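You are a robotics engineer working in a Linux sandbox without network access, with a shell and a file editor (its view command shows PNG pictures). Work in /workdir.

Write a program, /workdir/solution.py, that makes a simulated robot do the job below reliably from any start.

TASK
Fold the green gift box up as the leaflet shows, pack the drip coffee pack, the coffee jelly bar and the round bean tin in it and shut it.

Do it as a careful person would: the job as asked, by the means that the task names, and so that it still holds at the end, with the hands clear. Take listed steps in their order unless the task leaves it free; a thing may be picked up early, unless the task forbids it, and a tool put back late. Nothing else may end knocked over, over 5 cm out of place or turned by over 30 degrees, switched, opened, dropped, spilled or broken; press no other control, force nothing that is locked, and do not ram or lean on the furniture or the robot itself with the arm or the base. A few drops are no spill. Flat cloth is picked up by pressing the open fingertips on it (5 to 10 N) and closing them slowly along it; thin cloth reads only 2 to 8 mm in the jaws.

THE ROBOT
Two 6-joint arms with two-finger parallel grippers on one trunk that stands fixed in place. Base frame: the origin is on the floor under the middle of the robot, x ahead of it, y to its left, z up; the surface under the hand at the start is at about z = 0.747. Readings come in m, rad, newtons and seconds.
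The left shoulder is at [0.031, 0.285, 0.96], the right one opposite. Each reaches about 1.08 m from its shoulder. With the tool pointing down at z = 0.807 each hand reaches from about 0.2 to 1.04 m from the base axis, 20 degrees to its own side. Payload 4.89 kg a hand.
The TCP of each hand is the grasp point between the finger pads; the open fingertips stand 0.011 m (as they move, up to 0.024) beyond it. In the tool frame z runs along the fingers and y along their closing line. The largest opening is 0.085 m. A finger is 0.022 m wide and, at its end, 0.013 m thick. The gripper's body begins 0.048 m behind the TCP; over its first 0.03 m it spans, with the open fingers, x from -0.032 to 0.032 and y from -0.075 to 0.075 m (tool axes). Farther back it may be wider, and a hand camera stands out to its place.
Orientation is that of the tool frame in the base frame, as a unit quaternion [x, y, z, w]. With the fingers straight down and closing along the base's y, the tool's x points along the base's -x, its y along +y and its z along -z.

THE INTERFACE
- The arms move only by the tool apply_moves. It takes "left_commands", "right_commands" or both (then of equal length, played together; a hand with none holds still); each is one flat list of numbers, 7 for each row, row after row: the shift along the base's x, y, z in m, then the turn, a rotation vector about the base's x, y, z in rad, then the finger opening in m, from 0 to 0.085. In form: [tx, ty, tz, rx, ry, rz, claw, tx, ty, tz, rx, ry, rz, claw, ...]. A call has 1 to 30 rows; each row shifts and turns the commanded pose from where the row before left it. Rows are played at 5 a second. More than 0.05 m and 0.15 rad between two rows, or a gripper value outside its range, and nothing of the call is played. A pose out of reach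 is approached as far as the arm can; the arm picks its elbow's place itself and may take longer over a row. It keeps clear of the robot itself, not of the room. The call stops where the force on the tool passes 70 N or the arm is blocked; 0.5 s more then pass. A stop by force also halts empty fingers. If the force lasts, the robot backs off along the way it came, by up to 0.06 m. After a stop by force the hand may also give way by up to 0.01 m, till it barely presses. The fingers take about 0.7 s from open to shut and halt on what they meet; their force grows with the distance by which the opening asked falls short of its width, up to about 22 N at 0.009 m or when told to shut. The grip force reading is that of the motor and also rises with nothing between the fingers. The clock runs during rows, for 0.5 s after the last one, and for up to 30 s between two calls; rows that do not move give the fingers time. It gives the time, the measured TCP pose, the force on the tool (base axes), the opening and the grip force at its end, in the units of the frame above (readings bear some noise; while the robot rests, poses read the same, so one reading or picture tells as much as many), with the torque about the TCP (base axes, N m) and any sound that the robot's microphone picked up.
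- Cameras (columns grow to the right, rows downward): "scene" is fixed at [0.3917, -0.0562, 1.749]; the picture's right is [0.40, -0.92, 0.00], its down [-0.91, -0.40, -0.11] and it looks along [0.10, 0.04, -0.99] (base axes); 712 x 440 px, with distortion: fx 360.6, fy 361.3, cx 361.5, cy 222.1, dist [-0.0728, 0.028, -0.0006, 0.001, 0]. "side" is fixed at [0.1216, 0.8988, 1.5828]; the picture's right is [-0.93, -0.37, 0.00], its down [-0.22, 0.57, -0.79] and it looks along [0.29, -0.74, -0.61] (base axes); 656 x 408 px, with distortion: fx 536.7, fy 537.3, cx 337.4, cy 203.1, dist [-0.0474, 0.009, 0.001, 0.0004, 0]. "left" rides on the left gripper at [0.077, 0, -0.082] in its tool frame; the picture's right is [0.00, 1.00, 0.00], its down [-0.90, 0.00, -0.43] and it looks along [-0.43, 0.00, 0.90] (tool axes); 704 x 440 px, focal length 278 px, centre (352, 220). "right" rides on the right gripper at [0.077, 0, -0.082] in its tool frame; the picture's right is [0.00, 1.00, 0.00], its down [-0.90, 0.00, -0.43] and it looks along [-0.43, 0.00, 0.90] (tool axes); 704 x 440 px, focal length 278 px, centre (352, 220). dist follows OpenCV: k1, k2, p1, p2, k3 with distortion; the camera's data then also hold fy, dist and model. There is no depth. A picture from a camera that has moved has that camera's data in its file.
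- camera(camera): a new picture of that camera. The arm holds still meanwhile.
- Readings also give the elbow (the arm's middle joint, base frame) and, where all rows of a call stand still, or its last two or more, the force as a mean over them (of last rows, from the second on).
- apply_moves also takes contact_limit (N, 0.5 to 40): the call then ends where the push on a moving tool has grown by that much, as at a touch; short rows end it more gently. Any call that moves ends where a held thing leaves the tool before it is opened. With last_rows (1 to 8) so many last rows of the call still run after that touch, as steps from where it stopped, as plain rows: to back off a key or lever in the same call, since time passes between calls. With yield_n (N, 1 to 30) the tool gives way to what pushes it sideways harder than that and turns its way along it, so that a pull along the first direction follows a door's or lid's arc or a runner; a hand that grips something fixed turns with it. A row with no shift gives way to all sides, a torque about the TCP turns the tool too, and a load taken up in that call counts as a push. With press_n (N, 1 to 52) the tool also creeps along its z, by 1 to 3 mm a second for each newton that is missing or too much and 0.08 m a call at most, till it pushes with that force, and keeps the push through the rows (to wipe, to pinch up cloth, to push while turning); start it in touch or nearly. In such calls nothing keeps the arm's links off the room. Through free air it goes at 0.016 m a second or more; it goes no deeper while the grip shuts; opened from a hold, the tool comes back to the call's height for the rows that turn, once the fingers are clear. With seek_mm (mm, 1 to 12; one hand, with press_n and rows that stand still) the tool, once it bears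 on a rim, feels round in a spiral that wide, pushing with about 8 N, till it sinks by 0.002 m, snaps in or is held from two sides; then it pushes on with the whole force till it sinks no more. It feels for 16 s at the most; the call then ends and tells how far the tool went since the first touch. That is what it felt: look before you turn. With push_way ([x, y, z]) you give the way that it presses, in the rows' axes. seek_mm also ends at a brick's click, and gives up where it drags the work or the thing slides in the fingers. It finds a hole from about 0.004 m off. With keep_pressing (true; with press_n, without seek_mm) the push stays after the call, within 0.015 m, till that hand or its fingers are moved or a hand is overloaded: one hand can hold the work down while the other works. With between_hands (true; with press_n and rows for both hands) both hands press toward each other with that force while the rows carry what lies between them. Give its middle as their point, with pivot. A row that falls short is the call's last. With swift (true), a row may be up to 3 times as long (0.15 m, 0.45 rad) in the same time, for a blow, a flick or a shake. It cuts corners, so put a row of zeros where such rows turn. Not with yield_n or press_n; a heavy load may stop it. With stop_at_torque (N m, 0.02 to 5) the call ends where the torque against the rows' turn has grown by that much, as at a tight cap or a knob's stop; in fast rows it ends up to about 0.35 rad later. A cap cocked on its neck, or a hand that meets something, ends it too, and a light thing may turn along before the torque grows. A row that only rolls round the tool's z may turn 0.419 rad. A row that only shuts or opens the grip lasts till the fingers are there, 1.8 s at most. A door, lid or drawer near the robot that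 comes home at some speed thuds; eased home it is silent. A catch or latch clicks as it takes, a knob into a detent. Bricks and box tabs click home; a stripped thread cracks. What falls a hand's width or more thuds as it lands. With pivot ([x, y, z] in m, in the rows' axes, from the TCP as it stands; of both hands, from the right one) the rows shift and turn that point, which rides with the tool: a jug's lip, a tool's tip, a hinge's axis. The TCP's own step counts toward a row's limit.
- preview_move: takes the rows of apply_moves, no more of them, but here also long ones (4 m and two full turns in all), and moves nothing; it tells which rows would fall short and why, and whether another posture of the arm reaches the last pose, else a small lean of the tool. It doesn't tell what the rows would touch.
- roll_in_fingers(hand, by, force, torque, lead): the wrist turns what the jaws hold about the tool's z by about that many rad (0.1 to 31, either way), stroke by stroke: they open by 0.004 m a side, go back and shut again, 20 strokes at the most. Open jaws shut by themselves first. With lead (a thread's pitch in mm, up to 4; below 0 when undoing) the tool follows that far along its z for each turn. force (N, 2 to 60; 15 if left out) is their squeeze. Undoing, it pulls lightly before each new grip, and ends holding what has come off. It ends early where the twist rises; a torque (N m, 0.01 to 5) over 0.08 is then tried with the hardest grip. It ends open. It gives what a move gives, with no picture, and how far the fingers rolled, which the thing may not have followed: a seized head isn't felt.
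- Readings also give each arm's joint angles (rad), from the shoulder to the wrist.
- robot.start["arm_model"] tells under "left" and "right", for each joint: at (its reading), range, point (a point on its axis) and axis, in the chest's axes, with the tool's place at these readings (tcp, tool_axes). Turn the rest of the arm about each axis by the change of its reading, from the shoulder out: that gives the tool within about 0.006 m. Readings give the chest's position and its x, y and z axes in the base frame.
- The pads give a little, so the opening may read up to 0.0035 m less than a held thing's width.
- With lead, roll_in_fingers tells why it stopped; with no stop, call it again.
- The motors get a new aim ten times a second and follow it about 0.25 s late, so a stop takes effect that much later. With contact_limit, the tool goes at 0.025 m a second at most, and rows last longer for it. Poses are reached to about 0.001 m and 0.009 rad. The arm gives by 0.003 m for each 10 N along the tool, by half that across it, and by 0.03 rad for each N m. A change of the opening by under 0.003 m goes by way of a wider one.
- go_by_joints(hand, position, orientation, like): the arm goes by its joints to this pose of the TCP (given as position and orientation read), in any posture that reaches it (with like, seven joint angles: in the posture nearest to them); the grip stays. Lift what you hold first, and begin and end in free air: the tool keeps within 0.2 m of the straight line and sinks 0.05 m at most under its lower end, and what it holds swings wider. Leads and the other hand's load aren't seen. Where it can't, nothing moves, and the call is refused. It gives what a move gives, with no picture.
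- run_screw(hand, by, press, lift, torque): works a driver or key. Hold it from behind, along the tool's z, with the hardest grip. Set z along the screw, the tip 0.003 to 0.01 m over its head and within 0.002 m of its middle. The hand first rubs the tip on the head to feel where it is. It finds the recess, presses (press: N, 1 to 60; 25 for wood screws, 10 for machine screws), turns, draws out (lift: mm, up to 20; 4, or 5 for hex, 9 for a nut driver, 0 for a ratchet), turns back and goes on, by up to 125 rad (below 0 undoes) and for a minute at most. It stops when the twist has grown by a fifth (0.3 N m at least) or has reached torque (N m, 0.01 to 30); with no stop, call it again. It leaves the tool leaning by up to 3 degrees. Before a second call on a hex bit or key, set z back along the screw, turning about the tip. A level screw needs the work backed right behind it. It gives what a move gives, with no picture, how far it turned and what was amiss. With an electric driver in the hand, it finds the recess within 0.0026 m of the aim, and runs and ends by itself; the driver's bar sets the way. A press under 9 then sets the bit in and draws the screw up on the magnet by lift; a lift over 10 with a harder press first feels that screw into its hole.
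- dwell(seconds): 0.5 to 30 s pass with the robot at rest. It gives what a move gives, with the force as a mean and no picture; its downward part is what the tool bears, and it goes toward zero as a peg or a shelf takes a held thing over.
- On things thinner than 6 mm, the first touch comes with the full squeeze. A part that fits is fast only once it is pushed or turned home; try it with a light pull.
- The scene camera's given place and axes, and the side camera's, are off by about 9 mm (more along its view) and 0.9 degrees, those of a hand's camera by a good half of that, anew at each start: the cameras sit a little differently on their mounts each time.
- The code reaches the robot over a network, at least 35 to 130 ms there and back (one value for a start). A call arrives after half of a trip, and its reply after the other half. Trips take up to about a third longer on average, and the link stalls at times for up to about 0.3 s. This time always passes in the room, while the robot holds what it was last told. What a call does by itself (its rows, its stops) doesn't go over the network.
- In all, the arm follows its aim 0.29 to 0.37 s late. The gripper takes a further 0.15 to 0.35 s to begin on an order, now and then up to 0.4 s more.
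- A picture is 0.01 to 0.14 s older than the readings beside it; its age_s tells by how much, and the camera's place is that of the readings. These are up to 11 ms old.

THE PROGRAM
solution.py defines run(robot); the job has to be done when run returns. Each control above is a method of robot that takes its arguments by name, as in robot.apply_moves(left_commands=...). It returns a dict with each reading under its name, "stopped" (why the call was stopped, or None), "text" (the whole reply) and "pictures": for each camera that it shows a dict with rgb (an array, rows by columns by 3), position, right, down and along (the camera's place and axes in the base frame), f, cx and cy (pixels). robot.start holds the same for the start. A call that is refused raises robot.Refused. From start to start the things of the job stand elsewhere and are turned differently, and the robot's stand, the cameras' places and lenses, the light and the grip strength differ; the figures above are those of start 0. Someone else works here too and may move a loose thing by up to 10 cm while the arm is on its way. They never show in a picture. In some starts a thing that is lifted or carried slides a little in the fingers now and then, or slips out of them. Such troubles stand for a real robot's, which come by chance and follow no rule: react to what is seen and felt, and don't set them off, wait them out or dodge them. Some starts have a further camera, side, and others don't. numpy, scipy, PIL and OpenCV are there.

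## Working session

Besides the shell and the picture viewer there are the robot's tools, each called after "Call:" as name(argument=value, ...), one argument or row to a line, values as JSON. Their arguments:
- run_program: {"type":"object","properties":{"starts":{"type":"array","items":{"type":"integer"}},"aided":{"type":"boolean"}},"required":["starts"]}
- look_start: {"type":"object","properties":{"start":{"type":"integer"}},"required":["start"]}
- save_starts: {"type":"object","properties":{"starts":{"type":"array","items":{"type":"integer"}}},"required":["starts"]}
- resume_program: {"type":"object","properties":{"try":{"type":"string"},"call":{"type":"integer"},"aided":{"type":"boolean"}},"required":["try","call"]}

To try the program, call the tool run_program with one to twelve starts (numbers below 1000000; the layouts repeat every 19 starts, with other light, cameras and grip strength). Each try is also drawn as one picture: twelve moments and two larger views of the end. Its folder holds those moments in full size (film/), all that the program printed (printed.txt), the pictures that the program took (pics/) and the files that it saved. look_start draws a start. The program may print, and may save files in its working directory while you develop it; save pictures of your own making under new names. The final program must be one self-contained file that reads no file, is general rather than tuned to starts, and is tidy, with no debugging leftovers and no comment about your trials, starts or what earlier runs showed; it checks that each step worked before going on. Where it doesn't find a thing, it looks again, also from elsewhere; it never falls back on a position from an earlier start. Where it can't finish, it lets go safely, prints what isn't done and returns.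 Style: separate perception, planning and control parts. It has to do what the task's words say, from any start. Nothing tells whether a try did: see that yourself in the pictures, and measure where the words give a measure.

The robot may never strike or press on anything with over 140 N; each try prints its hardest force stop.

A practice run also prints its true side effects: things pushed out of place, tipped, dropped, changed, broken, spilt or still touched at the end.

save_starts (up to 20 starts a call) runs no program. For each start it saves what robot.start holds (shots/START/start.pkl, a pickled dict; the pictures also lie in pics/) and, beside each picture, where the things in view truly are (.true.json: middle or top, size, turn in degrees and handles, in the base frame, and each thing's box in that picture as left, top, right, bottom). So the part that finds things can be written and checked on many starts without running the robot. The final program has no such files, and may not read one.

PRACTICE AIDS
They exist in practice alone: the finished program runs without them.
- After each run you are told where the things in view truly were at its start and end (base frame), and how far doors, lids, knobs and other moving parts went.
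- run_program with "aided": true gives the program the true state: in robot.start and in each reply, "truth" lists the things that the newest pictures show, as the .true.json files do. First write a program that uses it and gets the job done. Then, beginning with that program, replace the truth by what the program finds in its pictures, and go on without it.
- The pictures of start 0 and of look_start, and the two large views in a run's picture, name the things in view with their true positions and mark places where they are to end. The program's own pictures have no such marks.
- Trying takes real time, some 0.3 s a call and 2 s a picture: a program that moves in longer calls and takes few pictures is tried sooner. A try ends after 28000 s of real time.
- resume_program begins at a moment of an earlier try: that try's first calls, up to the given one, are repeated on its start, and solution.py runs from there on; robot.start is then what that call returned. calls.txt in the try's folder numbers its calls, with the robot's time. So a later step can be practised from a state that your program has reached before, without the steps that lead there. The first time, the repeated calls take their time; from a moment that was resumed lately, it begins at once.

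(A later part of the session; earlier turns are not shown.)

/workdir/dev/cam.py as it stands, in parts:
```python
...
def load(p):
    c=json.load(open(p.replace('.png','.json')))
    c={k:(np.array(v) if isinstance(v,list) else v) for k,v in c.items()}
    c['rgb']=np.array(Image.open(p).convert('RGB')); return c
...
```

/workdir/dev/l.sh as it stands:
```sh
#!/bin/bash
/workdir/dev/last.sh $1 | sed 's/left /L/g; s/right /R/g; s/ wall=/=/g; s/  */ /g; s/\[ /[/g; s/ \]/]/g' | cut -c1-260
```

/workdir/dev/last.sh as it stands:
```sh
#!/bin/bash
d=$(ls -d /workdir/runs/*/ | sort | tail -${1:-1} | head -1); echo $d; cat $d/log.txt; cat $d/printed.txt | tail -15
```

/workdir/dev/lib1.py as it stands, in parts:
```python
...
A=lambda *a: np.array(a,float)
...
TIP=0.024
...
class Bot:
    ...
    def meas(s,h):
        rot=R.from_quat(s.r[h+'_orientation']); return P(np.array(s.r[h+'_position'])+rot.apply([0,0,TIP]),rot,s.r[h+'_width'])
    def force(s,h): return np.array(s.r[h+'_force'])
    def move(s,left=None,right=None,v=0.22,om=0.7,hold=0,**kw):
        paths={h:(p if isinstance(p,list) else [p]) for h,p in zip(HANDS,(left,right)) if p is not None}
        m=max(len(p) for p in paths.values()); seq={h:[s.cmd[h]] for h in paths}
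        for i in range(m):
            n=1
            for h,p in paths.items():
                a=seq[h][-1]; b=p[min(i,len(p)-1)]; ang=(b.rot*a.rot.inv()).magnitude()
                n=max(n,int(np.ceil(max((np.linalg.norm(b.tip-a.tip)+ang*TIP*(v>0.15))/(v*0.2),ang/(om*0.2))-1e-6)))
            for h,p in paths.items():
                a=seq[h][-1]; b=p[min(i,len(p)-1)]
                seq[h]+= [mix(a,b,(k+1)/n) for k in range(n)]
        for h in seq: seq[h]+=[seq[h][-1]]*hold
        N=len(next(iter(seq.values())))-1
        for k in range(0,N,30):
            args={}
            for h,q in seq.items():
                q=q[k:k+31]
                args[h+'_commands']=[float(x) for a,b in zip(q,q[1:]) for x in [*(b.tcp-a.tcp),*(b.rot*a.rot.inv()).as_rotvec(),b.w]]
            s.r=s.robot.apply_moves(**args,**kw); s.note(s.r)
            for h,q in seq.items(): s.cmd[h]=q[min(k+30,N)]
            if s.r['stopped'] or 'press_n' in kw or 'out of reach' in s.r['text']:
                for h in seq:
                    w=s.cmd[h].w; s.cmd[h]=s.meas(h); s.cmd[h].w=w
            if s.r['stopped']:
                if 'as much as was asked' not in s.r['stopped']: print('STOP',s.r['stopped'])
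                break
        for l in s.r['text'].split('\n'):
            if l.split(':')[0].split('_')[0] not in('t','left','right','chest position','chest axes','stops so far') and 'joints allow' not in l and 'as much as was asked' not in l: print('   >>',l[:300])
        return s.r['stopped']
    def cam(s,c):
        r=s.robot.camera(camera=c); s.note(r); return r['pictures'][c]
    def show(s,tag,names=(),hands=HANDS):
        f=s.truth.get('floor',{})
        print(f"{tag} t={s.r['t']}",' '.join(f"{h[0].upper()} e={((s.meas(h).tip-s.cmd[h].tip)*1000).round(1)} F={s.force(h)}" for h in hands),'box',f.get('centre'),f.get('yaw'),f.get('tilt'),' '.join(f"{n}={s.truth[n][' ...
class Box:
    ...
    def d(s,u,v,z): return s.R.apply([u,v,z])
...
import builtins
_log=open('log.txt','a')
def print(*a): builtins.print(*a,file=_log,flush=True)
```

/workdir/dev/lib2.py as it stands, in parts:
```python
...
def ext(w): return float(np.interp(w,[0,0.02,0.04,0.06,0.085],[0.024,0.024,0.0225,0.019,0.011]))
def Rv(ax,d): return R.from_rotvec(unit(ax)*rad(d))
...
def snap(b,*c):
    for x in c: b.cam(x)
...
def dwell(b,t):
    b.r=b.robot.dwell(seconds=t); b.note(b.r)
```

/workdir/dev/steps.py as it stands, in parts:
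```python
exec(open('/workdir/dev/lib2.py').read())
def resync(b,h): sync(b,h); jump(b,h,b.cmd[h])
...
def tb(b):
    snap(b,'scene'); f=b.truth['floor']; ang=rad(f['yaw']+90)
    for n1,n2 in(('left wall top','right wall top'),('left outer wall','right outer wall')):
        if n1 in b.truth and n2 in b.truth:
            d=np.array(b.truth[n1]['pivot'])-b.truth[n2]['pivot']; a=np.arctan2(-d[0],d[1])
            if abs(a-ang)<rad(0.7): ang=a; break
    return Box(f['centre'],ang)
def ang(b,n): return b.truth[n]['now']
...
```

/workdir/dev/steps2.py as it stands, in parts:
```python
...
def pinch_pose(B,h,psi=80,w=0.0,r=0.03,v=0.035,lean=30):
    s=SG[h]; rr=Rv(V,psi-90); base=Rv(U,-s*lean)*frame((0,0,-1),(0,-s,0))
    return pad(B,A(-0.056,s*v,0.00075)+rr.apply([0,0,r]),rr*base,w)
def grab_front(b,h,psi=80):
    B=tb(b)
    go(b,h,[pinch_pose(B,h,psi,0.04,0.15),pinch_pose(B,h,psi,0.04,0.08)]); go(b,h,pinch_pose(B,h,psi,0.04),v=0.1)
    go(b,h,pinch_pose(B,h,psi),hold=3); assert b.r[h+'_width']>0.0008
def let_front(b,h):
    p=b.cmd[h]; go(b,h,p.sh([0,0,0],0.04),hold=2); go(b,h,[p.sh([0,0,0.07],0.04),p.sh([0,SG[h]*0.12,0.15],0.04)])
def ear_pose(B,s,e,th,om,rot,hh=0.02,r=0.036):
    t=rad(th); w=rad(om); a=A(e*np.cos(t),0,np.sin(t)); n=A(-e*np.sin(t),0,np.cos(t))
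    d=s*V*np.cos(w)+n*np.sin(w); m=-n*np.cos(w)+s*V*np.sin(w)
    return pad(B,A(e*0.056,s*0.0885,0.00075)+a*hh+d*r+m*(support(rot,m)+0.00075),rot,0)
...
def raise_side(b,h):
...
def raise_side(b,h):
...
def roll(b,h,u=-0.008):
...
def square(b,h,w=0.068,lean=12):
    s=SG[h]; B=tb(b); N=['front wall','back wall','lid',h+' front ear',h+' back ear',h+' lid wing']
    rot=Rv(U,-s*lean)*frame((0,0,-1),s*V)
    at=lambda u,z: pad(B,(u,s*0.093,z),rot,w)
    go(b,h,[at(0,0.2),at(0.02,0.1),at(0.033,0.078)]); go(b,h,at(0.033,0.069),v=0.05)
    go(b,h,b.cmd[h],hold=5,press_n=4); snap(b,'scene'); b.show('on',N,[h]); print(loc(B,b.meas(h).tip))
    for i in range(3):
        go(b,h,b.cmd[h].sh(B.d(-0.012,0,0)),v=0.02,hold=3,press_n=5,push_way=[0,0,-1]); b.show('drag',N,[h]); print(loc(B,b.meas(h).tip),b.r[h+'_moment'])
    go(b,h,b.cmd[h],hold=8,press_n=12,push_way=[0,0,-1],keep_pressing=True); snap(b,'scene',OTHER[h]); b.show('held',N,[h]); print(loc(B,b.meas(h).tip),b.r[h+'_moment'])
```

View /workdir/dev/ortho.png

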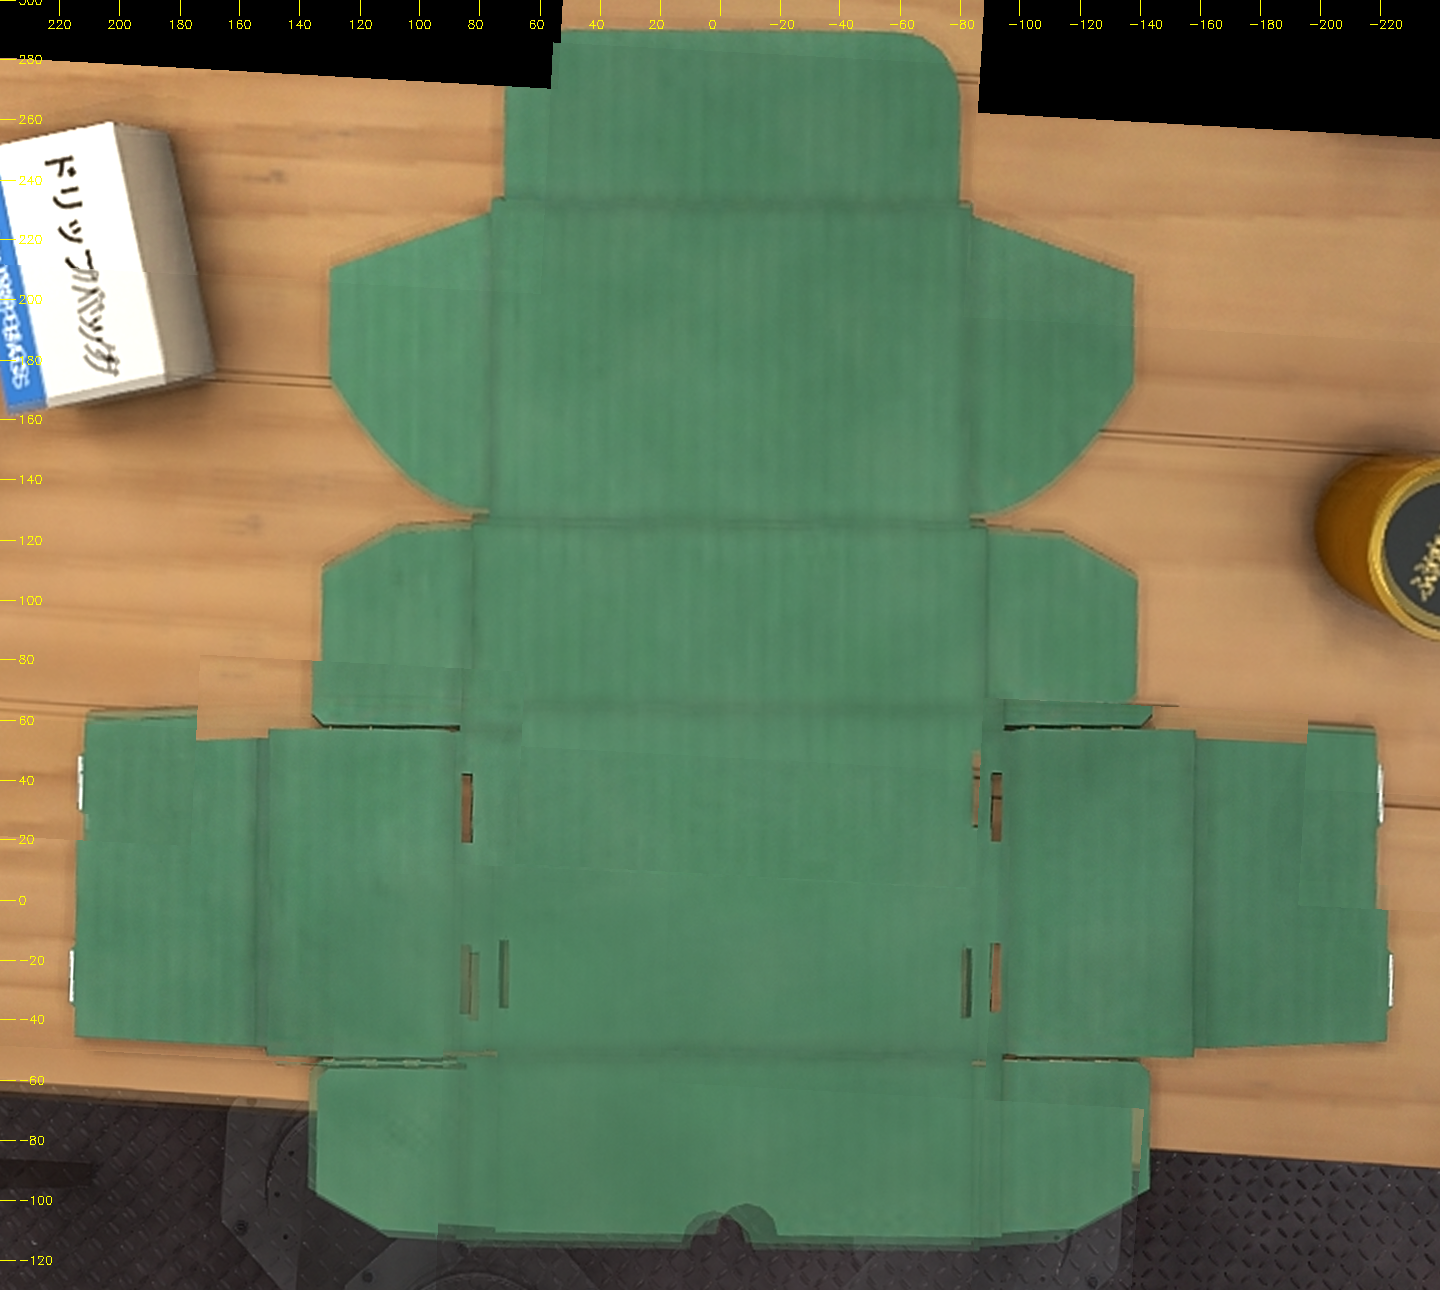

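```bash
cd /workdir; python3 - <<'E'
import json,numpy as np,glob
np.set_printoptions(precision=4,suppress=True,linewidth=200)
acc={}
for s in range(19):
    T={}
    for f in glob.glob(f'shots/{s}/pics/*.true.json'):
        j=json.load(open(f)); j=j if isinstance(j,list) else j.get('things',j)
        for t in j: T[t['name'].replace('green gift box ','').replace('green gift box','floor')]=t
    if 'floor' not in T: continue
    if s==15: print(T['lid']); print(T['floor'])
    f=T['floor']; a=np.radians(f['yaw']+90); c=np.array(f['centre'])
    if 'tuck flap' in T: d=np.array(T['tuck flap']['centre'])-c; a=np.arctan2(d[1],d[0])
    else: continue
    Rm=np.array([[np.cos(a),np.sin(a),0],[-np.sin(a),np.cos(a),0],[0,0,1]])
    for n,t in T.items():
        if 'pivot' in t: acc.setdefault(n,[]).append(np.r_[Rm@(np.array(t['centre'])-c),Rm@(np.array(t['pivot'])-c),t.get('size',[0,0,0])])
for n,v in acc.items():
    v=np.array(v); m=v.mean(0); print(f'{n:18s}',len(v),m[:2],m[3:6],np.sort(v[:,6:],1).min(0))
E
```

```text
Traceback (most recent call last):
  File "<stdin>", line 10, in <module>
KeyError: 'lid'
```

```bash
cd /workdir; python3 - <<'E'
import json,numpy as np,glob
np.set_printoptions(precision=4,suppress=True,linewidth=200)
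acc={}
for s in range(19):
    T={}
    for f in glob.glob(f'shots/{s}/pics/*.true.json'):
        j=json.load(open(f)); j=j if isinstance(j,list) else j.get('things',j)
        for t in j: T[t['name'].replace('green gift box ','').replace('green gift box','floor')]=t
    if 'floor' not in T: continue
    if s==0: print(T['lid']); print(T['floor'])
    f=T['floor']; a=np.radians(f['yaw']+90); c=np.array(f['centre'])
    if 'tuck flap' in T: d=np.array(T['tuck flap']['centre'])-c; a=np.arctan2(d[1],d[0])
    elif 'lid' in T: d=np.array(T['lid']['centre'])-c; a=np.arctan2(d[1],d[0])
    Rm=np.array([[np.cos(a),np.sin(a),0],[-np.sin(a),np.cos(a),0],[0,0,1]])
    for n,t in T.items():
        if 'pivot' in t: acc.setdefault(n.replace('left ','').replace('right ',''),[]).append(np.abs(np.r_[Rm@(np.array(t['centre'])-c),Rm@(np.array(t['pivot'])-c),t.get('size',[0,0,0])]))
for n,v in acc.items():
    v=np.array(v); m=v.mean(0); print(f'{n:18s}',len(v),m[:2],m[3:6],v[:,6:].min(0))
E
```

```text
{'name': 'green gift box lid', 'centre': [0.566, -0.049, 0.748], 'moves': 'turns', 'axis': [0.06, -1.0, 0.0], 'pivot': [0.511, -0.052, 0.748], 'now': -0.0, 'shut_open': [90.0, 0.0], 'box': [131, 132, 260, 207]}
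{'name': 'green gift box', 'centre': [0.391, -0.059, 0.748], 'size': [0.181, 0.112, 0.002], 'yaw': -87.0, 'tilt': 0, 'foot_top_z': [0.747, 0.749], 'box': [72, 0, 241, 88]}
lid wing           19 [0.176  0.1067] [0.1741 0.0826 0.    ] [0. 0. 0.]
back ear           27 [0.0864 0.1133] [0.0886 0.0885 0.    ] [0. 0. 0.]
lid                5 [0.175  0.0003] [0.12   0.0002 0.    ] [0. 0. 0.]
tuck flap          5 [0.2584 0.    ] [0.2297 0.0003 0.    ] [0. 0. 0.]
wall top           34 [0.0007 0.1573] [0.0007 0.1547 0.    ] [0. 0. 0.]
inner wall         33 [0.0008 0.1911] [0.0007 0.1595 0.    ] [0. 0. 0.]
outer wall         31 [0.0005 0.1229] [0.0004 0.0908 0.    ] [0. 0. 0.]
back wall          9 [0.0881 0.0004] [0.0561 0.0005 0.    ] [0. 0. 0.]
front ear          31 [0.0864 0.1132] [0.0885 0.0884 0.    ] [0. 0. 0.]
front wall         13 [0.0878 0.0004] [0.056  0.0005 0.    ] [0. 0. 0.]
```

```bash
cd /workdir; cat > dev/model.py <<'E'
exec(open('/workdir/dev/lib2.py').read().replace("_log=open('log.txt','a')",""))
import builtins; print=builtins.print
import cv2
def mir(p,su=1,sv=1): return [(u*su,v*sv) for u,v in p]
def sym(p): return p+mir(p,1,-1)[::-1]
EAR=[(.058,.0885),(.058,.135),(.061,.1385),(.103,.1385),(.1185,.113),(.1185,.0885)]
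WING=[(.1225,.0825),(.125,.096),(.134,.110),(.148,.122),(.166,.134),(.206,.134),(.227,.0825)]
PAN={'floor':(None,None,None,sym([(-.056,.0905),(.056,.0905)])),
 'front':('floor',(-.056,0),(0,1),sym([(-.056,.0885),(-.1195,.0885),(-.1195,.011),(-.111,.007),(-.1085,0)])),
 'back':('floor',(.056,0),(0,-1),sym([(.056,.0885),(.12,.0885)])),
 'lid':('back',(.12,0),(0,-1),sym([(.12,.0825),(.23,.0825)])),
 'tuck':('lid',(.23,0),(0,-1),sym([(.23,.076),(.267,.076),(.277,.073),(.284,.066),(.2865,.056)]))}
for n,s in(('L',1),('R',-1)):
    PAN[n+'fe']=('front',(0,s*.0885),(s,0),mir(EAR,-1,s)); PAN[n+'be']=('back',(0,s*.0885),(s,0),mir(EAR,1,s))
    PAN[n+'wing']=('lid',(0,s*.0825),(s,0),mir(WING,1,s))
    PAN[n+'out']=('floor',(0,s*.0905),(s,0),mir([(-.0545,.0905),(.0545,.0905),(.0545,.1545),(-.0545,.1545)],1,s))
    PAN[n+'top']=(n+'out',(0,s*.1545),(s,0),mir([(-.052,.1545),(.052,.1545),(.052,.1595),(-.052,.1595)],1,s))
    PAN[n+'in']=(n+'top',(0,s*.1595),(s,0),mir([(-.052,.1595),(.052,.1595),(.0505,.2205),(-.0505,.2205)],1,s))
def frames(ang):
    F={}
    for n,(par,pt,ax,poly) in PAN.items():
        if par is None: F[n]=(np.eye(3),A(0,0,.00075)); continue
        r=Rv((*ax,0),ang.get(n,0)).as_matrix(); p=A(*pt,0); M,t=F[par]
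        F[n]=(M@r,M@(p-r@p)+t)
    return F
def _samples(poly,st=.003):
    poly=np.array(poly); lo,hi=poly.min(0),poly.max(0)
    g=[(u,v) for u in np.arange(lo[0],hi[0],st) for v in np.arange(lo[1],hi[1],st) if cv2.pointPolygonTest(np.float32(poly*1000),(u*1000,v*1000),False)>0]
    for a,b in zip(poly,np.roll(poly,-1,0)): g+=[tuple(a+(b-a)*t) for t in np.linspace(0,1,int(np.linalg.norm(b-a)/.002)+2)]
    return np.c_[np.array(g),np.zeros(len(g))]
SAMP={n:_samples(p[3]) for n,p in PAN.items()}
def hand_boxes(w):
    e=TIP-ext(w); B={}
    for s,n in((1,'+'),(-1,'-')):
        y=lambda a,b: sorted((s*a,s*b))
        B['tip'+n]=((-.011,.011),y(w/2,w/2+.0065),(e,e+.038)); B['fin'+n]=((-.011,.011),y(w/2,w/2+.013),(e+.007,e+.044))
        B['knu'+n]=((-.014,.014),y(w/2,min(.075,w/2+.031)),(e+.044,.075))
    B['link']=((-.0195,.0195),(-.075,.075),(.061,.1)) ; B['body']=((-.037,.037),(-.045,.045),(.085,.3))
    B['cam']=((.037,.095),(-.025,.025),(.095,.16)); B['box']=((-.06,-.037),(-.03,.03),(.105,.16))
    return B
def clear(p,ang,thr=.004,skip=()):
    """p in box frame (origin at table). returns {panel:(part,mm)}"""
    F=frames(ang); out={}; Rm=p.rot.as_matrix(); HB=hand_boxes(p.w)
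    for n,(M,t) in F.items():
        if n in skip: continue
        q=(SAMP[n]@M.T+t-p.tip)@Rm; q[:,2]*=-1
        for k,b in HB.items():
            b=np.array(b); d=np.maximum(b[:,0]-q,q-b[:,1]); sd=(np.linalg.norm(np.maximum(d,0),axis=1)+np.minimum(d.max(1),0)).min()-.00075
            if sd<thr and not(k[:3] in('tip','fin') and n in out and out[n][1]<=sd*1000) and (n not in out or sd*1000<out[n][1]): out[n]=(k,round(sd*1000,1))
    for k,b in HB.items():
        c=A(*[(x,y,-l) for x in b[0] for y in b[1] for l in b[2]])@Rm.T+p.tip
        if c[:,2].min()<thr and ('table' not in out or c[:,2].min()*1000<out['table'][1]): out['table']=(k,round(c[:,2].min()*1000,1))
    return ' '.join(f'{n}:{k}{d:+}' for n,(k,d) in out.items())
B0=Box((0,0),0); B0.c=A(0,0,0)
E
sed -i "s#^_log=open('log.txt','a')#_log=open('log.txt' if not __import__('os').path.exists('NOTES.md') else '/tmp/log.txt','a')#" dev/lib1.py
cat > /tmp/t.py <<'E'
exec(open('/workdir/dev/steps2.py').read()); exec(open('/workdir/dev/model.py').read())
s=1
for fw in (0,1):
  print('--',fw)
  for om,l,f,th in zip((-25,0,22,45,67,90,112,135),(45,45,42,38,32,26,20,15),(0,0,0,5,15,25,25,25),(60,60,72,80,80,75,68,62)):
    p=ear_pose(B0,s,1,60,om,Rv(V,-f*fw)*Rv(U,-s*l)*D)
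    print(om,p.tip.round(3),clear(p,dict(front=80,back=th,Lfe=80,Rfe=80,Rbe=80,Lbe=max(0,om-(th-60)*1.5)),thr=.01))
E
python3 /tmp/t.py
```

```text
-- 0
-25 [ 0.106  0.107 -0.005] Lbe:knu-+5.9 Lwing:link-20.0 table:link-15.0
0 [0.091 0.124 0.004] Lbe:fin-+2.2 Lwing:link-3.7 table:link-6.3
22 [0.071 0.13  0.015] Lbe:fin--4.7 Lwing:link-2.9
45 [0.054 0.125 0.025] Lbe:fin--7.2 Lwing:link-0.5
67 [0.042 0.115 0.032] Lbe:fin--7.1 Lwing:body-2.1
90 [0.035 0.097 0.036] Lbe:fin--7.1 Lwing:box-2.8
112 [0.034 0.085 0.037] Lbe:fin--5.9
135 [0.037 0.071 0.035] Lbe:fin--1.6
-- 1
-25 [ 0.106  0.107 -0.005] Lbe:knu-+5.9 Lwing:link-20.0 table:link-15.0
0 [0.091 0.124 0.004] Lbe:fin-+2.2 Lwing:link-3.7 table:link-6.3
22 [0.071 0.13  0.015] Lbe:fin--4.7 Lwing:link-2.9
45 [0.054 0.126 0.025] Lbe:fin--7.2 Lwing:link+5.9
67 [0.042 0.115 0.032] Lbe:fin--7.2
90 [0.035 0.097 0.036] Lbe:fin--4.4
112 [0.034 0.083 0.036] Lbe:fin--7.2
135 [0.039 0.069 0.034] Lbe:tip--0.9
```

```bash
cd /workdir; cat >> dev/model.py <<'E'
def minclear(p,ang,skip=()):
    F=frames(ang); Rm=p.rot.as_matrix(); HB=hand_boxes(p.w); best=1
    q=np.vstack([SAMP[n]@M.T+t for n,(M,t) in F.items() if n not in skip]); q=(q[np.linalg.norm(q-p.tip,axis=1)<.2]-p.tip)@Rm; q[:,2]*=-1
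    for k,b in HB.items():
        b=np.array(b); d=np.maximum(b[:,0]-q,q-b[:,1]); best=min(best,(np.linalg.norm(np.maximum(d,0),axis=1)+np.minimum(d.max(1),0)).min()-.00075)
        c=A(*[(x,y,-l) for x in b[0] for y in b[1] for l in b[2]])@Rm.T+p.tip; best=min(best,c[:,2].min())
    return best
def ori(s,out,fwd,roll): return Rv(V,-fwd)*Rv(U,-s*out)*Rv(Z,-s*roll)*D
E
cat > /tmp/t.py <<'E'
exec(open('/workdir/dev/steps2.py').read()); exec(open('/workdir/dev/model.py').read())
s=1
print(ori(1,0,0,90).apply([1,0,0]))
for om,o,f,r,ths in ((-15,40,0,90,(55,68)),(0,40,0,90,(55,68)),(22,40,5,75,(60,75)),(45,38,12,50,(65,82)),(67,32,20,25,(65,85)),(90,25,25,5,(62,85)),(112,18,25,0,(58,78)),(135,15,25,0,(55,70))):
    p=ear_pose(B0,s,1,62,om,ori(s,o,f,r),hh=0.028)
    print(om,p.tip.round(3),[clear(p,dict(front=80,back=th,Lfe=80,Rfe=80,Rbe=80,Lbe=max(0,om-(th-62)*1.5)),thr=.012) for th in ths])
for om in (-25,0,22,45,67,90,112,135):
    p=ear_pose(B0,s,-1,80,om,ori(s,15,0,0))
    print(om,p.tip.round(3),[clear(p,dict(front=80,back=th,Lfe=max(0,om),Rfe=80,Rbe=80),thr=.012) for th in (66,)])
print('roll')
for (v,z,w),o,t,i in zip(((0.205,.085,.042),(.18,.085,.042),(.145,.105,.042),(.11,.115,.042),(.085,.112,.042),(.065,.098,.042),(.055,.08,.042),(.055,.06,.042),(.058,.045,.036),(.064,.03,.029),(.072,.02,.02),(.0835,.015,.008)),(49,49,62,78,90,90,90,90,90,90,90,90),(9,9,10,12,20,40,56,81,90,90,90,90),(4,4,5,6,8,12,17,20,35,62,78,90)):
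    p=pad(B0,A(-.008,v,z),ori(1,0,8,0),w,-V)
    print(v,z,clear(p,dict(front=91,back=88,Lfe=90,Lbe=90,Rfe=80,Rbe=80,Lout=o,Ltop=t,Lin=i),thr=.008))
E
python3 /tmp/t.py
```

```text
[-0.  1.  0.]
-15 [0.106 0.115 0.006] ['Lbe:knu-+2.4 Lwing:box+5.5 table:tip--1.1', 'Lbe:knu--0.4 Lwing:box+1.4 table:tip--1.1']
0 [0.096 0.124 0.011] ['Lbe:fin-+5.7 table:tip++4.3', 'Lbe:fin-+7.9 Lwing:box+11.3 table:tip++4.3']
22 [0.076 0.13  0.022] ['Lbe:fin-+3.4', 'Lbe:fin--3.8']
45 [0.056 0.125 0.032] ['Lbe:fin--1.0', 'Lbe:fin--6.4']
67 [0.044 0.115 0.039] ['Lbe:fin--1.5', 'Lbe:fin--4.9']
90 [0.037 0.098 0.042] ['Lbe:fin--0.0', 'Lbe:fin+-6.2']
112 [0.037 0.083 0.043] ['Lbe:fin-+5.3', 'Lbe:fin+-4.1']
135 [0.041 0.069 0.04 ] ['Lbe:tip-+10.3', 'Lbe:fin--6.1']
-25 [-0.097  0.11   0.014] ['']
0 [-0.078  0.124  0.017] ['Lfe:fin-+0.4']
22 [-0.063  0.129  0.02 ] ['Lfe:fin-+0.4']
45 [-0.046  0.126  0.023] ['Lfe:fin-+0.3']
67 [-0.033  0.117  0.025] ['Lfe:fin-+0.6']
90 [-0.024  0.1    0.027] ['Lfe:fin--0.2']
112 [-0.022  0.088  0.027] ['Lfe:fin-+0.4']
135 [-0.024  0.073  0.027] ['Lfe:fin-+0.5']
roll
0.205 0.085 
0.18 0.085 Lin:fin-+2.5
0.145 0.105 Lin:fin--4.6
0.11 0.115 Lin:fin--1.9
0.085 0.112 Lin:fin-+7.0
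0.065 0.098 Lin:tip-+3.6
0.055 0.08 Lin:tip--0.8
0.055 0.06 Lout:tip++5.7 Ltop:tip++5.8 Lin:tip--1.1
0.058 0.045 Lfe:tip++4.7 Lbe:tip++6.5 Lout:tip++2.7 Ltop:fin++2.8 Lin:tip--1.0
0.064 0.03 Lfe:tip++3.7 Lbe:tip++5.4 Lout:tip++1.7 Ltop:fin++1.8 Lin:tip-+1.2
0.072 0.02 Lfe:tip++2.7 Lbe:tip++4.4 Lout:tip++0.7 Ltop:fin++0.7 Lin:tip-+2.8
0.0835 0.015 Lfe:tip++2.2 Lbe:tip++4.0 Lout:tip++0.2 Ltop:knu++0.3 Lin:tip-+1.2
```

```bash
cd /workdir; cat >> dev/steps2.py <<'E'
def ori(s,out,fwd,roll): return Rv(V,-fwd)*Rv(U,-s*out)*Rv(Z,-s*roll)*D
def ears(b,h):
    s=SG[h]; B=tb(b); N=['front wall','back wall',h+' front ear',h+' back ear',h+' lid wing']
    go(b,h,pad(B,(-0.05,s*0.22,0.2),D,0))
    for e,nm in((-1,'front wall'),(1,'back wall')):
        th=ang(b,nm)
        if e<0: p=[ear_pose(B,s,e,th,om,ori(s,15,0,0),0.024) for om in(-25,0,22,45,67,90,112,135)]
        else: p=[ear_pose(B,s,e,th,om,ori(s,o,f,r),hh) for om,o,f,r,hh in((-15,43,0,90,.04),(0,40,0,90,.034),(22,40,5,75,.026),(45,38,12,50,.022),(67,32,20,25,.022),(90,25,25,5,.022),(112,18,25,0,.022),(135,15,25,0,.022))]
        go(b,h,[p[0].sh(B.d(0,s*0.07,0.09)),p[0].sh(B.d(0,s*0.045,0.015)),p[0]])
        go(b,h,p[1:5],v=0.1); b.show('mid',N,[h])
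        go(b,h,p[5:],v=0.1); dwell(b,7); b.show('ear',N,[h])
        go(b,h,[p[-2],p[-3],p[-3].sh(B.d(0,s*0.02,0.005)),p[-3].sh(B.d(-0.02,s*0.06,0.07))]); snap(b,'scene'); b.show('free',N,[h])
def roll(b,h,u=-0.006):
    s=SG[h]; B=tb(b); N=['front wall','back wall']+[h+x for x in(' front ear',' back ear',' outer wall',' wall top',' inner wall',' lid wing')]
    at=lambda v,z,w=0.042: pad(B,A(u,s*v,z),ori(s,0,8,0),w,-V*s)
    go(b,h,[at(0.24,0.14),at(0.205,0.085)])
    go(b,h,[at(0.18,0.085),at(0.145,0.105),at(0.11,0.115),at(0.085,0.112),at(0.065,0.098),at(0.055,0.08),at(0.055,0.06)],v=0.08); snap(b,'scene'); b.show('c',N,[h])
    go(b,h,[at(0.058,0.045,0.036)],v=0.05); b.show('d',N,[h])
    go(b,h,[at(0.064,0.03,0.029)],v=0.05); b.show('e',N,[h])
    go(b,h,[at(0.072,0.018,0.02)],v=0.03,hold=2); b.show('f',N,[h]); print(b.r[h+'_width'])
    go(b,h,[at(0.080,0.014,0.012)],v=0.03,hold=2); b.show('g',N,[h]); print(b.r[h+'_width'])
    go(b,h,[at(0.084,0.014,0.008)],v=0.03,hold=3); snap(b,OTHER[h]); b.show('h',N,[h]); print(b.r[h+'_width'])
    go(b,h,[at(0.0865,0.014,0.003)],v=0.03,hold=3); snap(b,'scene',OTHER[h]); b.show('shut',N,[h]); print(b.r[h+'_width'])
    go(b,h,at(0.074,0.014,0.03),hold=2); go(b,h,[at(0.074,0.09,0.03),at(0.15,0.17,0.03)]); snap(b,'scene',h); b.show('end',N,[h])
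def clear_up(b,h): go(b,h,b.cmd[h].sh([0,SG[h]*0.03,0.11]))
E
cat > solution.py <<'E'
exec(open('/workdir/dev/steps2.py').read())
def run(robot):
    b=Bot(robot); B=tb(b); L,Rr='left','right'
    go(b,L,pinch_pose(B,L),v=0.1)
    ears(b,Rr); clear_up(b,Rr); let_front(b,L); resync(b,L); grab_front(b,Rr); ears(b,L)
    raise_side(b,L); clear_up(b,L); let_front(b,Rr); grab_front(b,L); raise_side(b,Rr); clear_up(b,Rr)
    go(b,L,pinch_pose(tb(b),L,89),v=0.1)
    square(b,Rr); let_front(b,L); snap(b,'scene'); b.show('let',['front wall','back wall'])
    roll(b,L)
E
```

```text
(no output)
```

Call:
resume_program(
  try="runs/023_start15",
  call=46,
  aided=true,
)

```text
start 15: the program ran to its end; ended at 257 s after 99 calls; force stops 0; side effects: trap leaflet was pushed out of place; gift right inner is still touched; picture: runs/027_start15/film.png
truly, at the start (base frame, m): green gift box middle [0.583, 0.046, 0.748], turned -78.0 degrees; drip coffee pack middle [0.548, 0.461, 0.758], turned -125.0 degrees; green gift box inside top [0.587, 0.047, 0.749], turned -78.0 degrees; coffee jelly bar middle [0.465, 0.262, 0.757], turned -102.0 degrees; round bean tin middle [0.531, -0.242, 0.758], turned 24.0 degrees; green gift box right front ear middle [0.521, -0.082, 0.748], turned to -0.0 degrees (shut 90.0, open 0.0); green gift box right outer wall middle [0.608, -0.074, 0.748], turned to -0.0 degrees (shut 90.0, open 0.0); green gift box right wall top middle [0.615, -0.108, 0.748], turned to 0.0 degrees (shut 90.0, open 0.0); green gift box right inner wall middle [0.622, -0.141, 0.748], turned to 0.0 degrees (shut 90.0, open 0.0); green gift box front wall middle [0.497, 0.028, 0.748], turned to 0.0 degrees (shut 90.0, open 0.0);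 green gift box right back ear middle [0.691, -0.047, 0.748], turned to 0.0 degrees (shut 90.0, open 0.0); green gift box back wall middle [0.669, 0.064, 0.748], turned to -0.0 degrees (shut 90.0, open 0.0); green gift box left inner wall middle [0.544, 0.233, 0.748], turned to 0.0 degrees (shut 90.0, open 0.0); green gift box right lid wing middle [0.777, -0.023, 0.748], turned to 0.0 degrees (shut 90.0, open 0.0); green gift box left front ear middle [0.475, 0.14, 0.748], turned to -0.0 degrees (shut 90.0, open 0.0); green gift box left wall top middle [0.551, 0.2, 0.748], turned to 0.0 degrees (shut 90.0, open 0.0)
truly, at the end (base frame, m): green gift box middle [0.613, -0.033, 0.752], turned -78.0 degrees; drip coffee pack middle [0.548, 0.461, 0.758], turned -125.0 degrees; green gift box inside top [0.617, -0.032, 0.753], turned -78.0 degrees; coffee jelly bar middle [0.465, 0.262, 0.757], turned -102.0 degrees; round bean tin middle [0.531, -0.242, 0.758], turned 24.0 degrees; green gift box right front ear middle [0.595, -0.131, 0.79], turned to 79.7 degrees (shut 90.0, open 0.0); green gift box right inner wall middle [0.646, -0.164, 0.841], turned to 3.8 degrees (shut 90.0, open 0.0); green gift box right wall top middle [0.642, -0.154, 0.809], turned to 8.4 degrees (shut 90.0, open 0.0); green gift box right outer wall middle [0.636, -0.137, 0.779], turned to 59.3 degrees (shut 90.0, open 0.0); green gift box right back ear middle [0.679, -0.112, 0.786], turned to 82.3 degrees (shut 90.0, open 0.0); green gift box front wall middle [0.553, -0.045, 0.787], turned to 75.7 degrees (shut 90.0, open 0.0); green gift box left inner wall middle [0.583, 0.128, 0.809], turned to 5.0 degrees (shut 90.0, open 0.0); green gift box right lid wing middle [0.745, -0.114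, 0.853], turned to 0.2 degrees (shut 90.0, open 0.0); green gift box back wall middle [0.682, -0.018, 0.776], turned to 65.5 degrees (shut 90.0, open 0.0); green gift box left wall top middle [0.584, 0.116, 0.778], turned to 43.3 degrees (shut 90.0, open 0.0); green gift box lid middle [0.723, -0.01, 0.853], turned to -0.1 degrees (shut 90.0, open 0.0)
truly, parts that move: green gift box right front ear turns from 90 (shut) to 0 (open) degrees: -0 at the start, -0 to 135.5 on the way, 79.7 at the end; green gift box right outer wall turns from 90 (shut) to 0 (open) degrees: -0 at the start, -0 to 91.4 on the way, 59.3 at the end; green gift box right wall top turns from 90 (shut) to 0 (open) degrees: 0 at the start, 0 to 12.7 on the way, 8.4 at the end; green gift box right inner wall turns from 90 (shut) to 0 (open) degrees: 0 at the start, 0 to 6 on the way, 3.8 at the end; green gift box front wall turns from 90 (shut) to 0 (open) degrees: 0 at the start, 0 to 90 on the way, 75.7 at the end; green gift box right back ear turns from 90 (shut) to 0 (open) degrees: 0 at the start, 0 to 144.4 on the way, 82.3 at the end; green gift box back wall turns from 90 (shut) to 0 (open) degrees: -0 at the start, -0 to 75.7 on the way, 65.5 at the end; green gift box left inner wall turns from 90 (shut) to 0 (open) degrees: 0 at the start, 0 to 16.8 on the way, 5 at the end
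```

```bash
cd /workdir; sed -i 's/| cut -c1-260/| sed -E "s\/box \\[[^]]*\\]\/box\/" | cut -c1-230/' dev/l.sh; dev/l.sh
```

```text
/workdir/runs/027_start15/
mid t=96.5 R e=[-0.6 -0.8 1.] F=[0. -1. 0.1] box -78.0 0 front=79.9 back=57.0 Rfront ear=80.2 Rback ear=0.1 Rlid wing=0.2
ear t=105.3 R e=[0. 0.2 0.4] F=[0.6 -0.2 0.2] box -79.0 0 front=80.0 back=57.0 Rfront ear=134.8 Rback ear=0.1 Rlid wing=0.2
free t=107.0 R e=[-0.4 -0.1 -0.2] F=[1.2 -0.4 0.1] box -79.0 0 front=80.0 back=57.1 Rfront ear=79.0 Rback ear=0.1 Rlid wing=0.2
mid t=113.4 R e=[-0.4 1.1 0.3] F=[-0.6 -0.4 -0.5] box -79.0 4 front=83.9 back=75.7 Rfront ear=79.0 Rback ear=55.6 Rlid wing=0.2
ear t=122.8 R e=[-0.3 1.3 0.7] F=[0.1 -0.7 -0.3] box -79.0 0 front=80.0 back=60.7 Rfront ear=79.0 Rback ear=141.2 Rlid wing=0.2
free t=124.7 R e=[-0.4 1.1 -0.7] F=[-0.2 -0.7 0.] box -79.0 0 front=80.0 back=60.1 Rfront ear=79.0 Rback ear=82.5 Rlid wing=0.2
mid t=144.3 L e=[0.1 0.7 0.5] F=[0.1 0.4 0.8] box -79.0 0 front=80.1 back=60.5 Lfront ear=80.9 Lback ear=0.3 Llid wing=0.0
ear t=153.2 L e=[-0.1 0.9 0.1] F=[0.3 0.6 -1.1] box -78.0 0 front=79.8 back=60.5 Lfront ear=135.5 Lback ear=0.3 Llid wing=0.0
free t=154.8 L e=[0.2 0.2 -0.5] F=[-0.8 0.4 0.1] box -78.0 0 front=79.8 back=60.5 Lfront ear=79.6 Lback ear=0.3 Llid wing=0.0
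mid t=161.3 L e=[-0.3 0.8 0.3] F=[0. 0.1 -1.1] box -78.0 2 front=82.3 back=75.5 Lfront ear=79.6 Lback ear=57.3 Llid wing=0.0
ear t=170.7 L e=[-0.4 0.6 0.6] F=[-0.2 0. -0.8] box -79.0 0 front=79.8 back=67.8 Lfront ear=79.6 Lback ear=140.0 Llid wing=0.0
free t=172.6 L e=[-0.6 0.8 -0.7] F=[-0.5 0.8 -0.6] box -78.0 0 front=79.8 back=67.8 Lfront ear=79.6 Lback ear=82.3 Llid wing=0.0
tilt t=177.7 L e=[-0.8 0.5 0.6] F=[1.1 -0.6 0.] box -78.0 8 front=79.9 back=65.3 Lfront ear=79.6 Lback ear=82.3 Louter=0.1 Lwall top=-0.0 Linner=-0.0
under t=180.0 L e=[-0.5 1. 0.6] F=[0. -0.1 -0.4] box -78.0 0 front=80.0 back=65.4 Lfront ear=79.5 Lback ear=82.3 Louter=8.9 Lwall top=4.3 Linner=3.9
mid t=181.7 L e=[-1.1 1.2 0.6] F=[-0.2 1.1 0.1] box -79.0 0 front=79.9 back=65.4 Lfront ear=79.5 Lback ear=82.2 Louter=39.4 Lwall top=14.4 Linner=6.0
up t=188.8 L e=[-0. 1. 0.7] F=[-0.4 1. -0.6] box -79.0 0 front=79.9 back=65.4 Lfront ear=90.6 Lback ear=90.9 Louter=90.5 Lwall top=9.3 Linner=3.6
free t=190.5 L e=[-0.8 1.1 -0.4] F=[0. -0.1 -0.2] box -78.0 0 front=79.9 back=65.4 Lfront ear=79.6 Lback ear=82.3 Louter=48.6 Lwall top=9.3 Linner=3.6
tilt t=203.7 R e=[-0.8 0.9 -0.6] F=[-0.3 0.3 0.] box -78.0 8 front=80.0 back=65.5 Rfront ear=78.8 Rback ear=82.3 Router=0.3 Rwall top=0.5 Rinner=0.2
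under t=206.1 R e=[-0.2 0.5 0.3] F=[0.8 0.3 -0.5] box -78.0 0 front=80.3 back=65.5 Rfront ear=78.8 Rback ear=82.3 Router=9.1 Rwall top=4.7 Rinner=4.3
mid t=207.7 R e=[-0.4 0.8 0.4] F=[-0.1 -0.2 0.6] box -78.0 0 front=80.3 back=65.5 Rfront ear=78.8 Rback ear=82.3 Router=41.2 Rwall top=12.7 Rinner=6.0
up t=214.8 R e=[0.1 0.3 0.4] F=[0.9 -2.5 -2.] box -78.0 0 front=80.2 back=65.5 Rfront ear=96.3 Rback ear=92.9 Router=91.4 Rwall top=8.2 Rinner=3.7
free t=216.5 R e=[-0.2 -0.5 1.5] F=[-0.2 0.1 -0.2] box -78.0 0 front=80.3 back=65.5 Rfront ear=79.0 Rback ear=92.9 Router=49.1 Rwall top=8.2 Rinner=3.7
 >> Rhand out of reach, approached as far as the arm can: row 12 (row 12: joint 6 at its end (1 is at the shoulder); short by 0.008 m and 0.105 rad)
 >> Rhand out of reach, approached as far as the arm can: row 1 (row 1: joint 6 at its end (1 is at the shoulder); short by 0.01 m and 0.105 rad)
on t=224.8 R e=[0. 0. 0.] F=[0.2 0.3 -0.2] box -78.0 0 front=89.1 back=65.5 lid=-0.1 Rfront ear=86.2 Rback ear=82.5 Rlid wing=0.2
[-0.001 -0.1758 0.1641]
drag t=226.8 R e=[0. 0. 0.] F=[0.1 -0.1 -0.8] box -78.0 0 front=89.1 back=65.5 lid=-0.1 Rfront ear=86.2 Rback ear=82.5 Rlid wing=0.2
[-0.0128 -0.1761 0.1526] [-0.02, -0.01, 0.01]
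drag t=228.7 R e=[0. 0. 0.] F=[0.3 0.5 -0.1] box -78.0 0 front=89.1 back=65.5 lid=-0.1 Rfront ear=86.2 Rback ear=82.5 Rlid wing=0.2
[-0.0247 -0.1764 0.1417] [0.03, 0.01, -0.02]
drag t=230.6 R e=[0. 0. 0.] F=[-0.5 0.2 0.5] box -78.0 0 front=89.1 back=65.5 lid=-0.1 Rfront ear=86.2 Rback ear=82.5 Rlid wing=0.2
[-0.0372 -0.1764 0.1304] [0.0, 0.0, -0.02]
held t=233.0 R e=[0. 0. 0.] F=[-0.8 0. -0.5] box -78.0 0 front=89.1 back=65.5 lid=-0.1 Rfront ear=86.2 Rback ear=82.5 Rlid wing=0.2
[-0.0369 -0.1763 0.0913] [-0.03, 0.04, -0.04]
let t=236.9 L e=[0.1 -0.2 1.5] F=[-0.6 -0.8 0.5] R e=[0. 0.3 -14.7] F=[-1.3 -0.2 0.4] box -78.0 0 front=81.4 back=65.5
c t=244.4 L e=[-0.4 1.9 0.4] F=[0.7 1.1 1.6] box -75.0 0 front=76.6 back=65.5 Lfront ear=79.6 Lback ear=82.1 Louter=38.5 Lwall top=64.9 Linner=14.5 Llid wing=0.0
d t=246.2 L e=[0.3 2. 0.9] F=[-0.3 1. 1.7] box -75.0 0 front=75.7 back=65.5 Lfront ear=79.5 Lback ear=82.0 Louter=20.5 Lwall top=73.0 Linner=12.7 Llid wing=0.0
e t=247.3 L e=[-0.2 1.5 0.4] F=[-0.6 1.6 0.6] box -75.0 0 front=75.7 back=65.5 Lfront ear=79.5 Lback ear=82.0 Louter=5.6 Lwall top=84.3 Linner=13.7 Llid wing=0.0
f t=248.8 L e=[-0.6 -0.3 4.7] F=[-2.6 -1.4 9.4] box -75.0 0 front=75.7 back=65.5 Lfront ear=79.5 Lback ear=82.0 Louter=-0.1 Lwall top=84.2 Linner=13.7 Llid wing=0.0
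0.021
g t=250.1 L e=[-0.5 -0.6 7.9] F=[-5.1 -0.7 17.5] box -75.0 0 front=75.7 back=65.5 Lfront ear=79.5 Lback ear=82.0 Louter=-0.1 Lwall top=76.2 Linner=13.8 Llid wing=0.0
0.0116
h t=251.5 L e=[-1.1 0.1 7.4] F=[-6.3 1.1 17.] box -75.0 0 front=75.7 back=65.5 Lfront ear=79.5 Lback ear=82.0 Louter=-0.1 Lwall top=71.7 Linner=14.1 Llid wing=0.0
0.0071
shut t=253.9 L e=[-0.8 -0.4 7.3] F=[-4.5 -0.2 16.8] box -75.0 0 front=75.7 back=65.5 Lfront ear=79.5 Lback ear=82.0 Louter=-0.1 Lwall top=70.1 Linner=15.0 Llid wing=0.0
0.0036
end t=257.0 L e=[0.7 1.8 -0.] F=[0.1 -0.2 -0.6] box -78.0 4 front=75.7 back=65.5 Lfront ear=79.5 Lback ear=82.0 Louter=-0.1 Lwall top=43.3 Linner=5.0 Llid wing=0.0
```

```bash
cd /workdir; grep -n " 21[6-9]\.\| 220\." runs/027_start15/calls.txt | cut -c1-60
python3 - <<'E'
s=open('dev/lib1.py').read()
s=s.replace("        return s.r['stopped']\n","        if 'out of reach' in s.r['text']: raise SystemExit('reach')\n        return s.r['stopped']\n")
s=s.replace("""        print(f"{tag} t={s.r['t']}",' '.join(f"{h[0].upper()} e={((s.meas(h).tip-s.cmd[h].tip)*1000).round(1)} F={s.force(h)}" for h in hands),'box',f.get('centre'),f.get('yaw'),f.get('tilt'),' '.join(f"{n}={s.truth[n]['now']}" for n in names if n in s.truth))""",
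"""        ab=lambda n:''.join(w[0] for w in n.split()) if ' ' in n else n
        print(f"{tag} {s.r['t']:.0f}",' '.join(f"{h[0].upper()} e{((s.meas(h).tip-s.cmd[h].tip)*1000).round().astype(int)} F{s.force(h).round().astype(int)}" for h in hands),'y',f.get('yaw'),f.get('tilt'),' '.join(f"{ab(n)}={s.truth[n]['now']:.0f}" for n in names if n in s.truth))""")
open('dev/lib1.py','w').write(s)
s=open('dev/steps2.py').read()
s=s.replace("    go(b,h,[at(0,0.2),at(0.02,0.1)","    go(b,h,[pad(B,(-0.02,s*0.17,0.22),D,w),at(0,0.2),at(0.02,0.1)")
open('dev/steps2.py','w').write(s)
E
cat > solution.py <<'E'
exec(open('/workdir/dev/steps2.py').read())
def run(robot):
    b=Bot(robot); B=tb(b); L,Rr='left','right'
    go(b,L,pinch_pose(tb(b),L,89),v=0.1)
    square(b,Rr); let_front(b,L); snap(b,'scene'); b.show('let',['front wall','back wall'])
    roll(b,L)
E
```

```text
111:111 216.5 s apply_moves
112:112 217.8 s apply_moves
113:113 217.8 s camera
114:114 218.9 s apply_moves
115:115 219.0 s camera
```

Call:
resume_program(
  try="runs/027_start15",
  call=112,
  aided=true,
)

```text
start 15: the program ran to its end; ended at 261 s after 34 calls; force stops 0; side effects: trap leaflet was pushed out of place; gift right front ear is still touched; gift right dust is still touched; gift right back ear is still touched; picture: runs/028_start15/film.png
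truly, at the start (base frame, m): green gift box middle [0.583, 0.046, 0.748], turned -78.0 degrees; drip coffee pack middle [0.548, 0.461, 0.758], turned -125.0 degrees; green gift box inside top [0.587, 0.047, 0.749], turned -78.0 degrees; coffee jelly bar middle [0.465, 0.262, 0.757], turned -102.0 degrees; round bean tin middle [0.531, -0.242, 0.758], turned 24.0 degrees; green gift box right front ear middle [0.521, -0.082, 0.748], turned to -0.0 degrees (shut 90.0, open 0.0); green gift box right outer wall middle [0.608, -0.074, 0.748], turned to -0.0 degrees (shut 90.0, open 0.0); green gift box right wall top middle [0.615, -0.108, 0.748], turned to 0.0 degrees (shut 90.0, open 0.0); green gift box right inner wall middle [0.622, -0.141, 0.748], turned to 0.0 degrees (shut 90.0, open 0.0); green gift box front wall middle [0.497, 0.028, 0.748], turned to 0.0 degrees (shut 90.0, open 0.0); green gift box right back ear middle [0.691, -0.047, 0.748], turned to 0.0 degrees (shut 90.0, open 0.0); green gift box back wall middle [0.669, 0.064, 0.748], turned to -0.0 degrees (shut 90.0, open 0.0); green gift box left inner wall middle [0.544, 0.233, 0.748], turned to 0.0 degrees (shut 90.0, open 0.0); green gift box right lid wing middle [0.777, -0.023, 0.748], turned to 0.0 degrees (shut 90.0, open 0.0); green gift box left front ear middle [0.475, 0.14, 0.748], turned to -0.0 degrees (shut 90.0, open 0.0); green gift box left wall top middle [0.551, 0.2, 0.748], turned to 0.0 degrees (shut 90.0, open 0.0)
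truly, at the end (base frame, m): green gift box middle [0.586, 0.045, 0.748], turned -78.0 degrees; drip coffee pack middle [0.548, 0.461, 0.758], turned -125.0 degrees; green gift box inside top [0.59, 0.046, 0.749], turned -78.0 degrees; coffee jelly bar middle [0.465, 0.262, 0.757], turned -102.0 degrees; round bean tin middle [0.531, -0.242, 0.758], turned 24.0 degrees; green gift box right wall top middle [0.614, -0.091, 0.794], turned to 8.7 degrees (shut 90.0, open 0.0); green gift box right front ear middle [0.573, -0.048, 0.778], turned to 89.0 degrees (shut 90.0, open 0.0); green gift box right back ear middle [0.636, -0.035, 0.78], turned to 90.5 degrees (shut 90.0, open 0.0); green gift box right outer wall middle [0.609, -0.067, 0.77], turned to 43.8 degrees (shut 90.0, open 0.0); green gift box right inner wall middle [0.617, -0.109, 0.822], turned to 3.6 degrees (shut 90.0, open 0.0); green gift box right lid wing middle [0.679, -0.045, 0.866], turned to -8.2 degrees (shut 90.0, open 0.0); green gift box front wall middle [0.531, 0.033, 0.78], turned to 90.8 degrees (shut 90.0, open 0.0); green gift box back wall middle [0.642, 0.056, 0.78], turned to 87.0 degrees (shut 90.0, open 0.0); green gift box left lid wing middle [0.633, 0.163, 0.867], turned to 0.0 degrees (shut 90.0, open 0.0); green gift box lid middle [0.654, 0.059, 0.866], turned to -8.4 degrees (shut 90.0, open 0.0); green gift box left wall top middle [0.568, 0.132, 0.812], turned to 86.9 degrees (shut 90.0, open 0.0)
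truly, parts that move: green gift box right front ear turns from 90 (shut) to 0 (open) degrees: -0 at the start, -0 to 134.8 on the way, 89 at the end; green gift box right outer wall turns from 90 (shut) to 0 (open) degrees: -0 at the start, -0 to 92 on the way, 43.8 at the end; green gift box right wall top turns from 90 (shut) to 0 (open) degrees: 0 at the start, 0 to 12.4 on the way, 8.7 at the end; green gift box right inner wall turns from 90 (shut) to 0 (open) degrees: 0 at the start, 0 to 5.3 on the way, 3.6 at the end; green gift box front wall turns from 90 (shut) to 0 (open) degrees: 0 at the start, 0 to 90.8 on the way, 90.8 at the end; green gift box right back ear turns from 90 (shut) to 0 (open) degrees: 0 at the start, 0 to 143.7 on the way, 90.5 at the end; green gift box back wall turns from 90 (shut) to 0 (open) degrees: -0 at the start, -0 to 87 on the way, 87 at the end; green gift box left inner wall turns from 90 (shut) to 0 (open) degrees: 0 at the start, 0 to 93.7 on the way, 92.4 at the end
```

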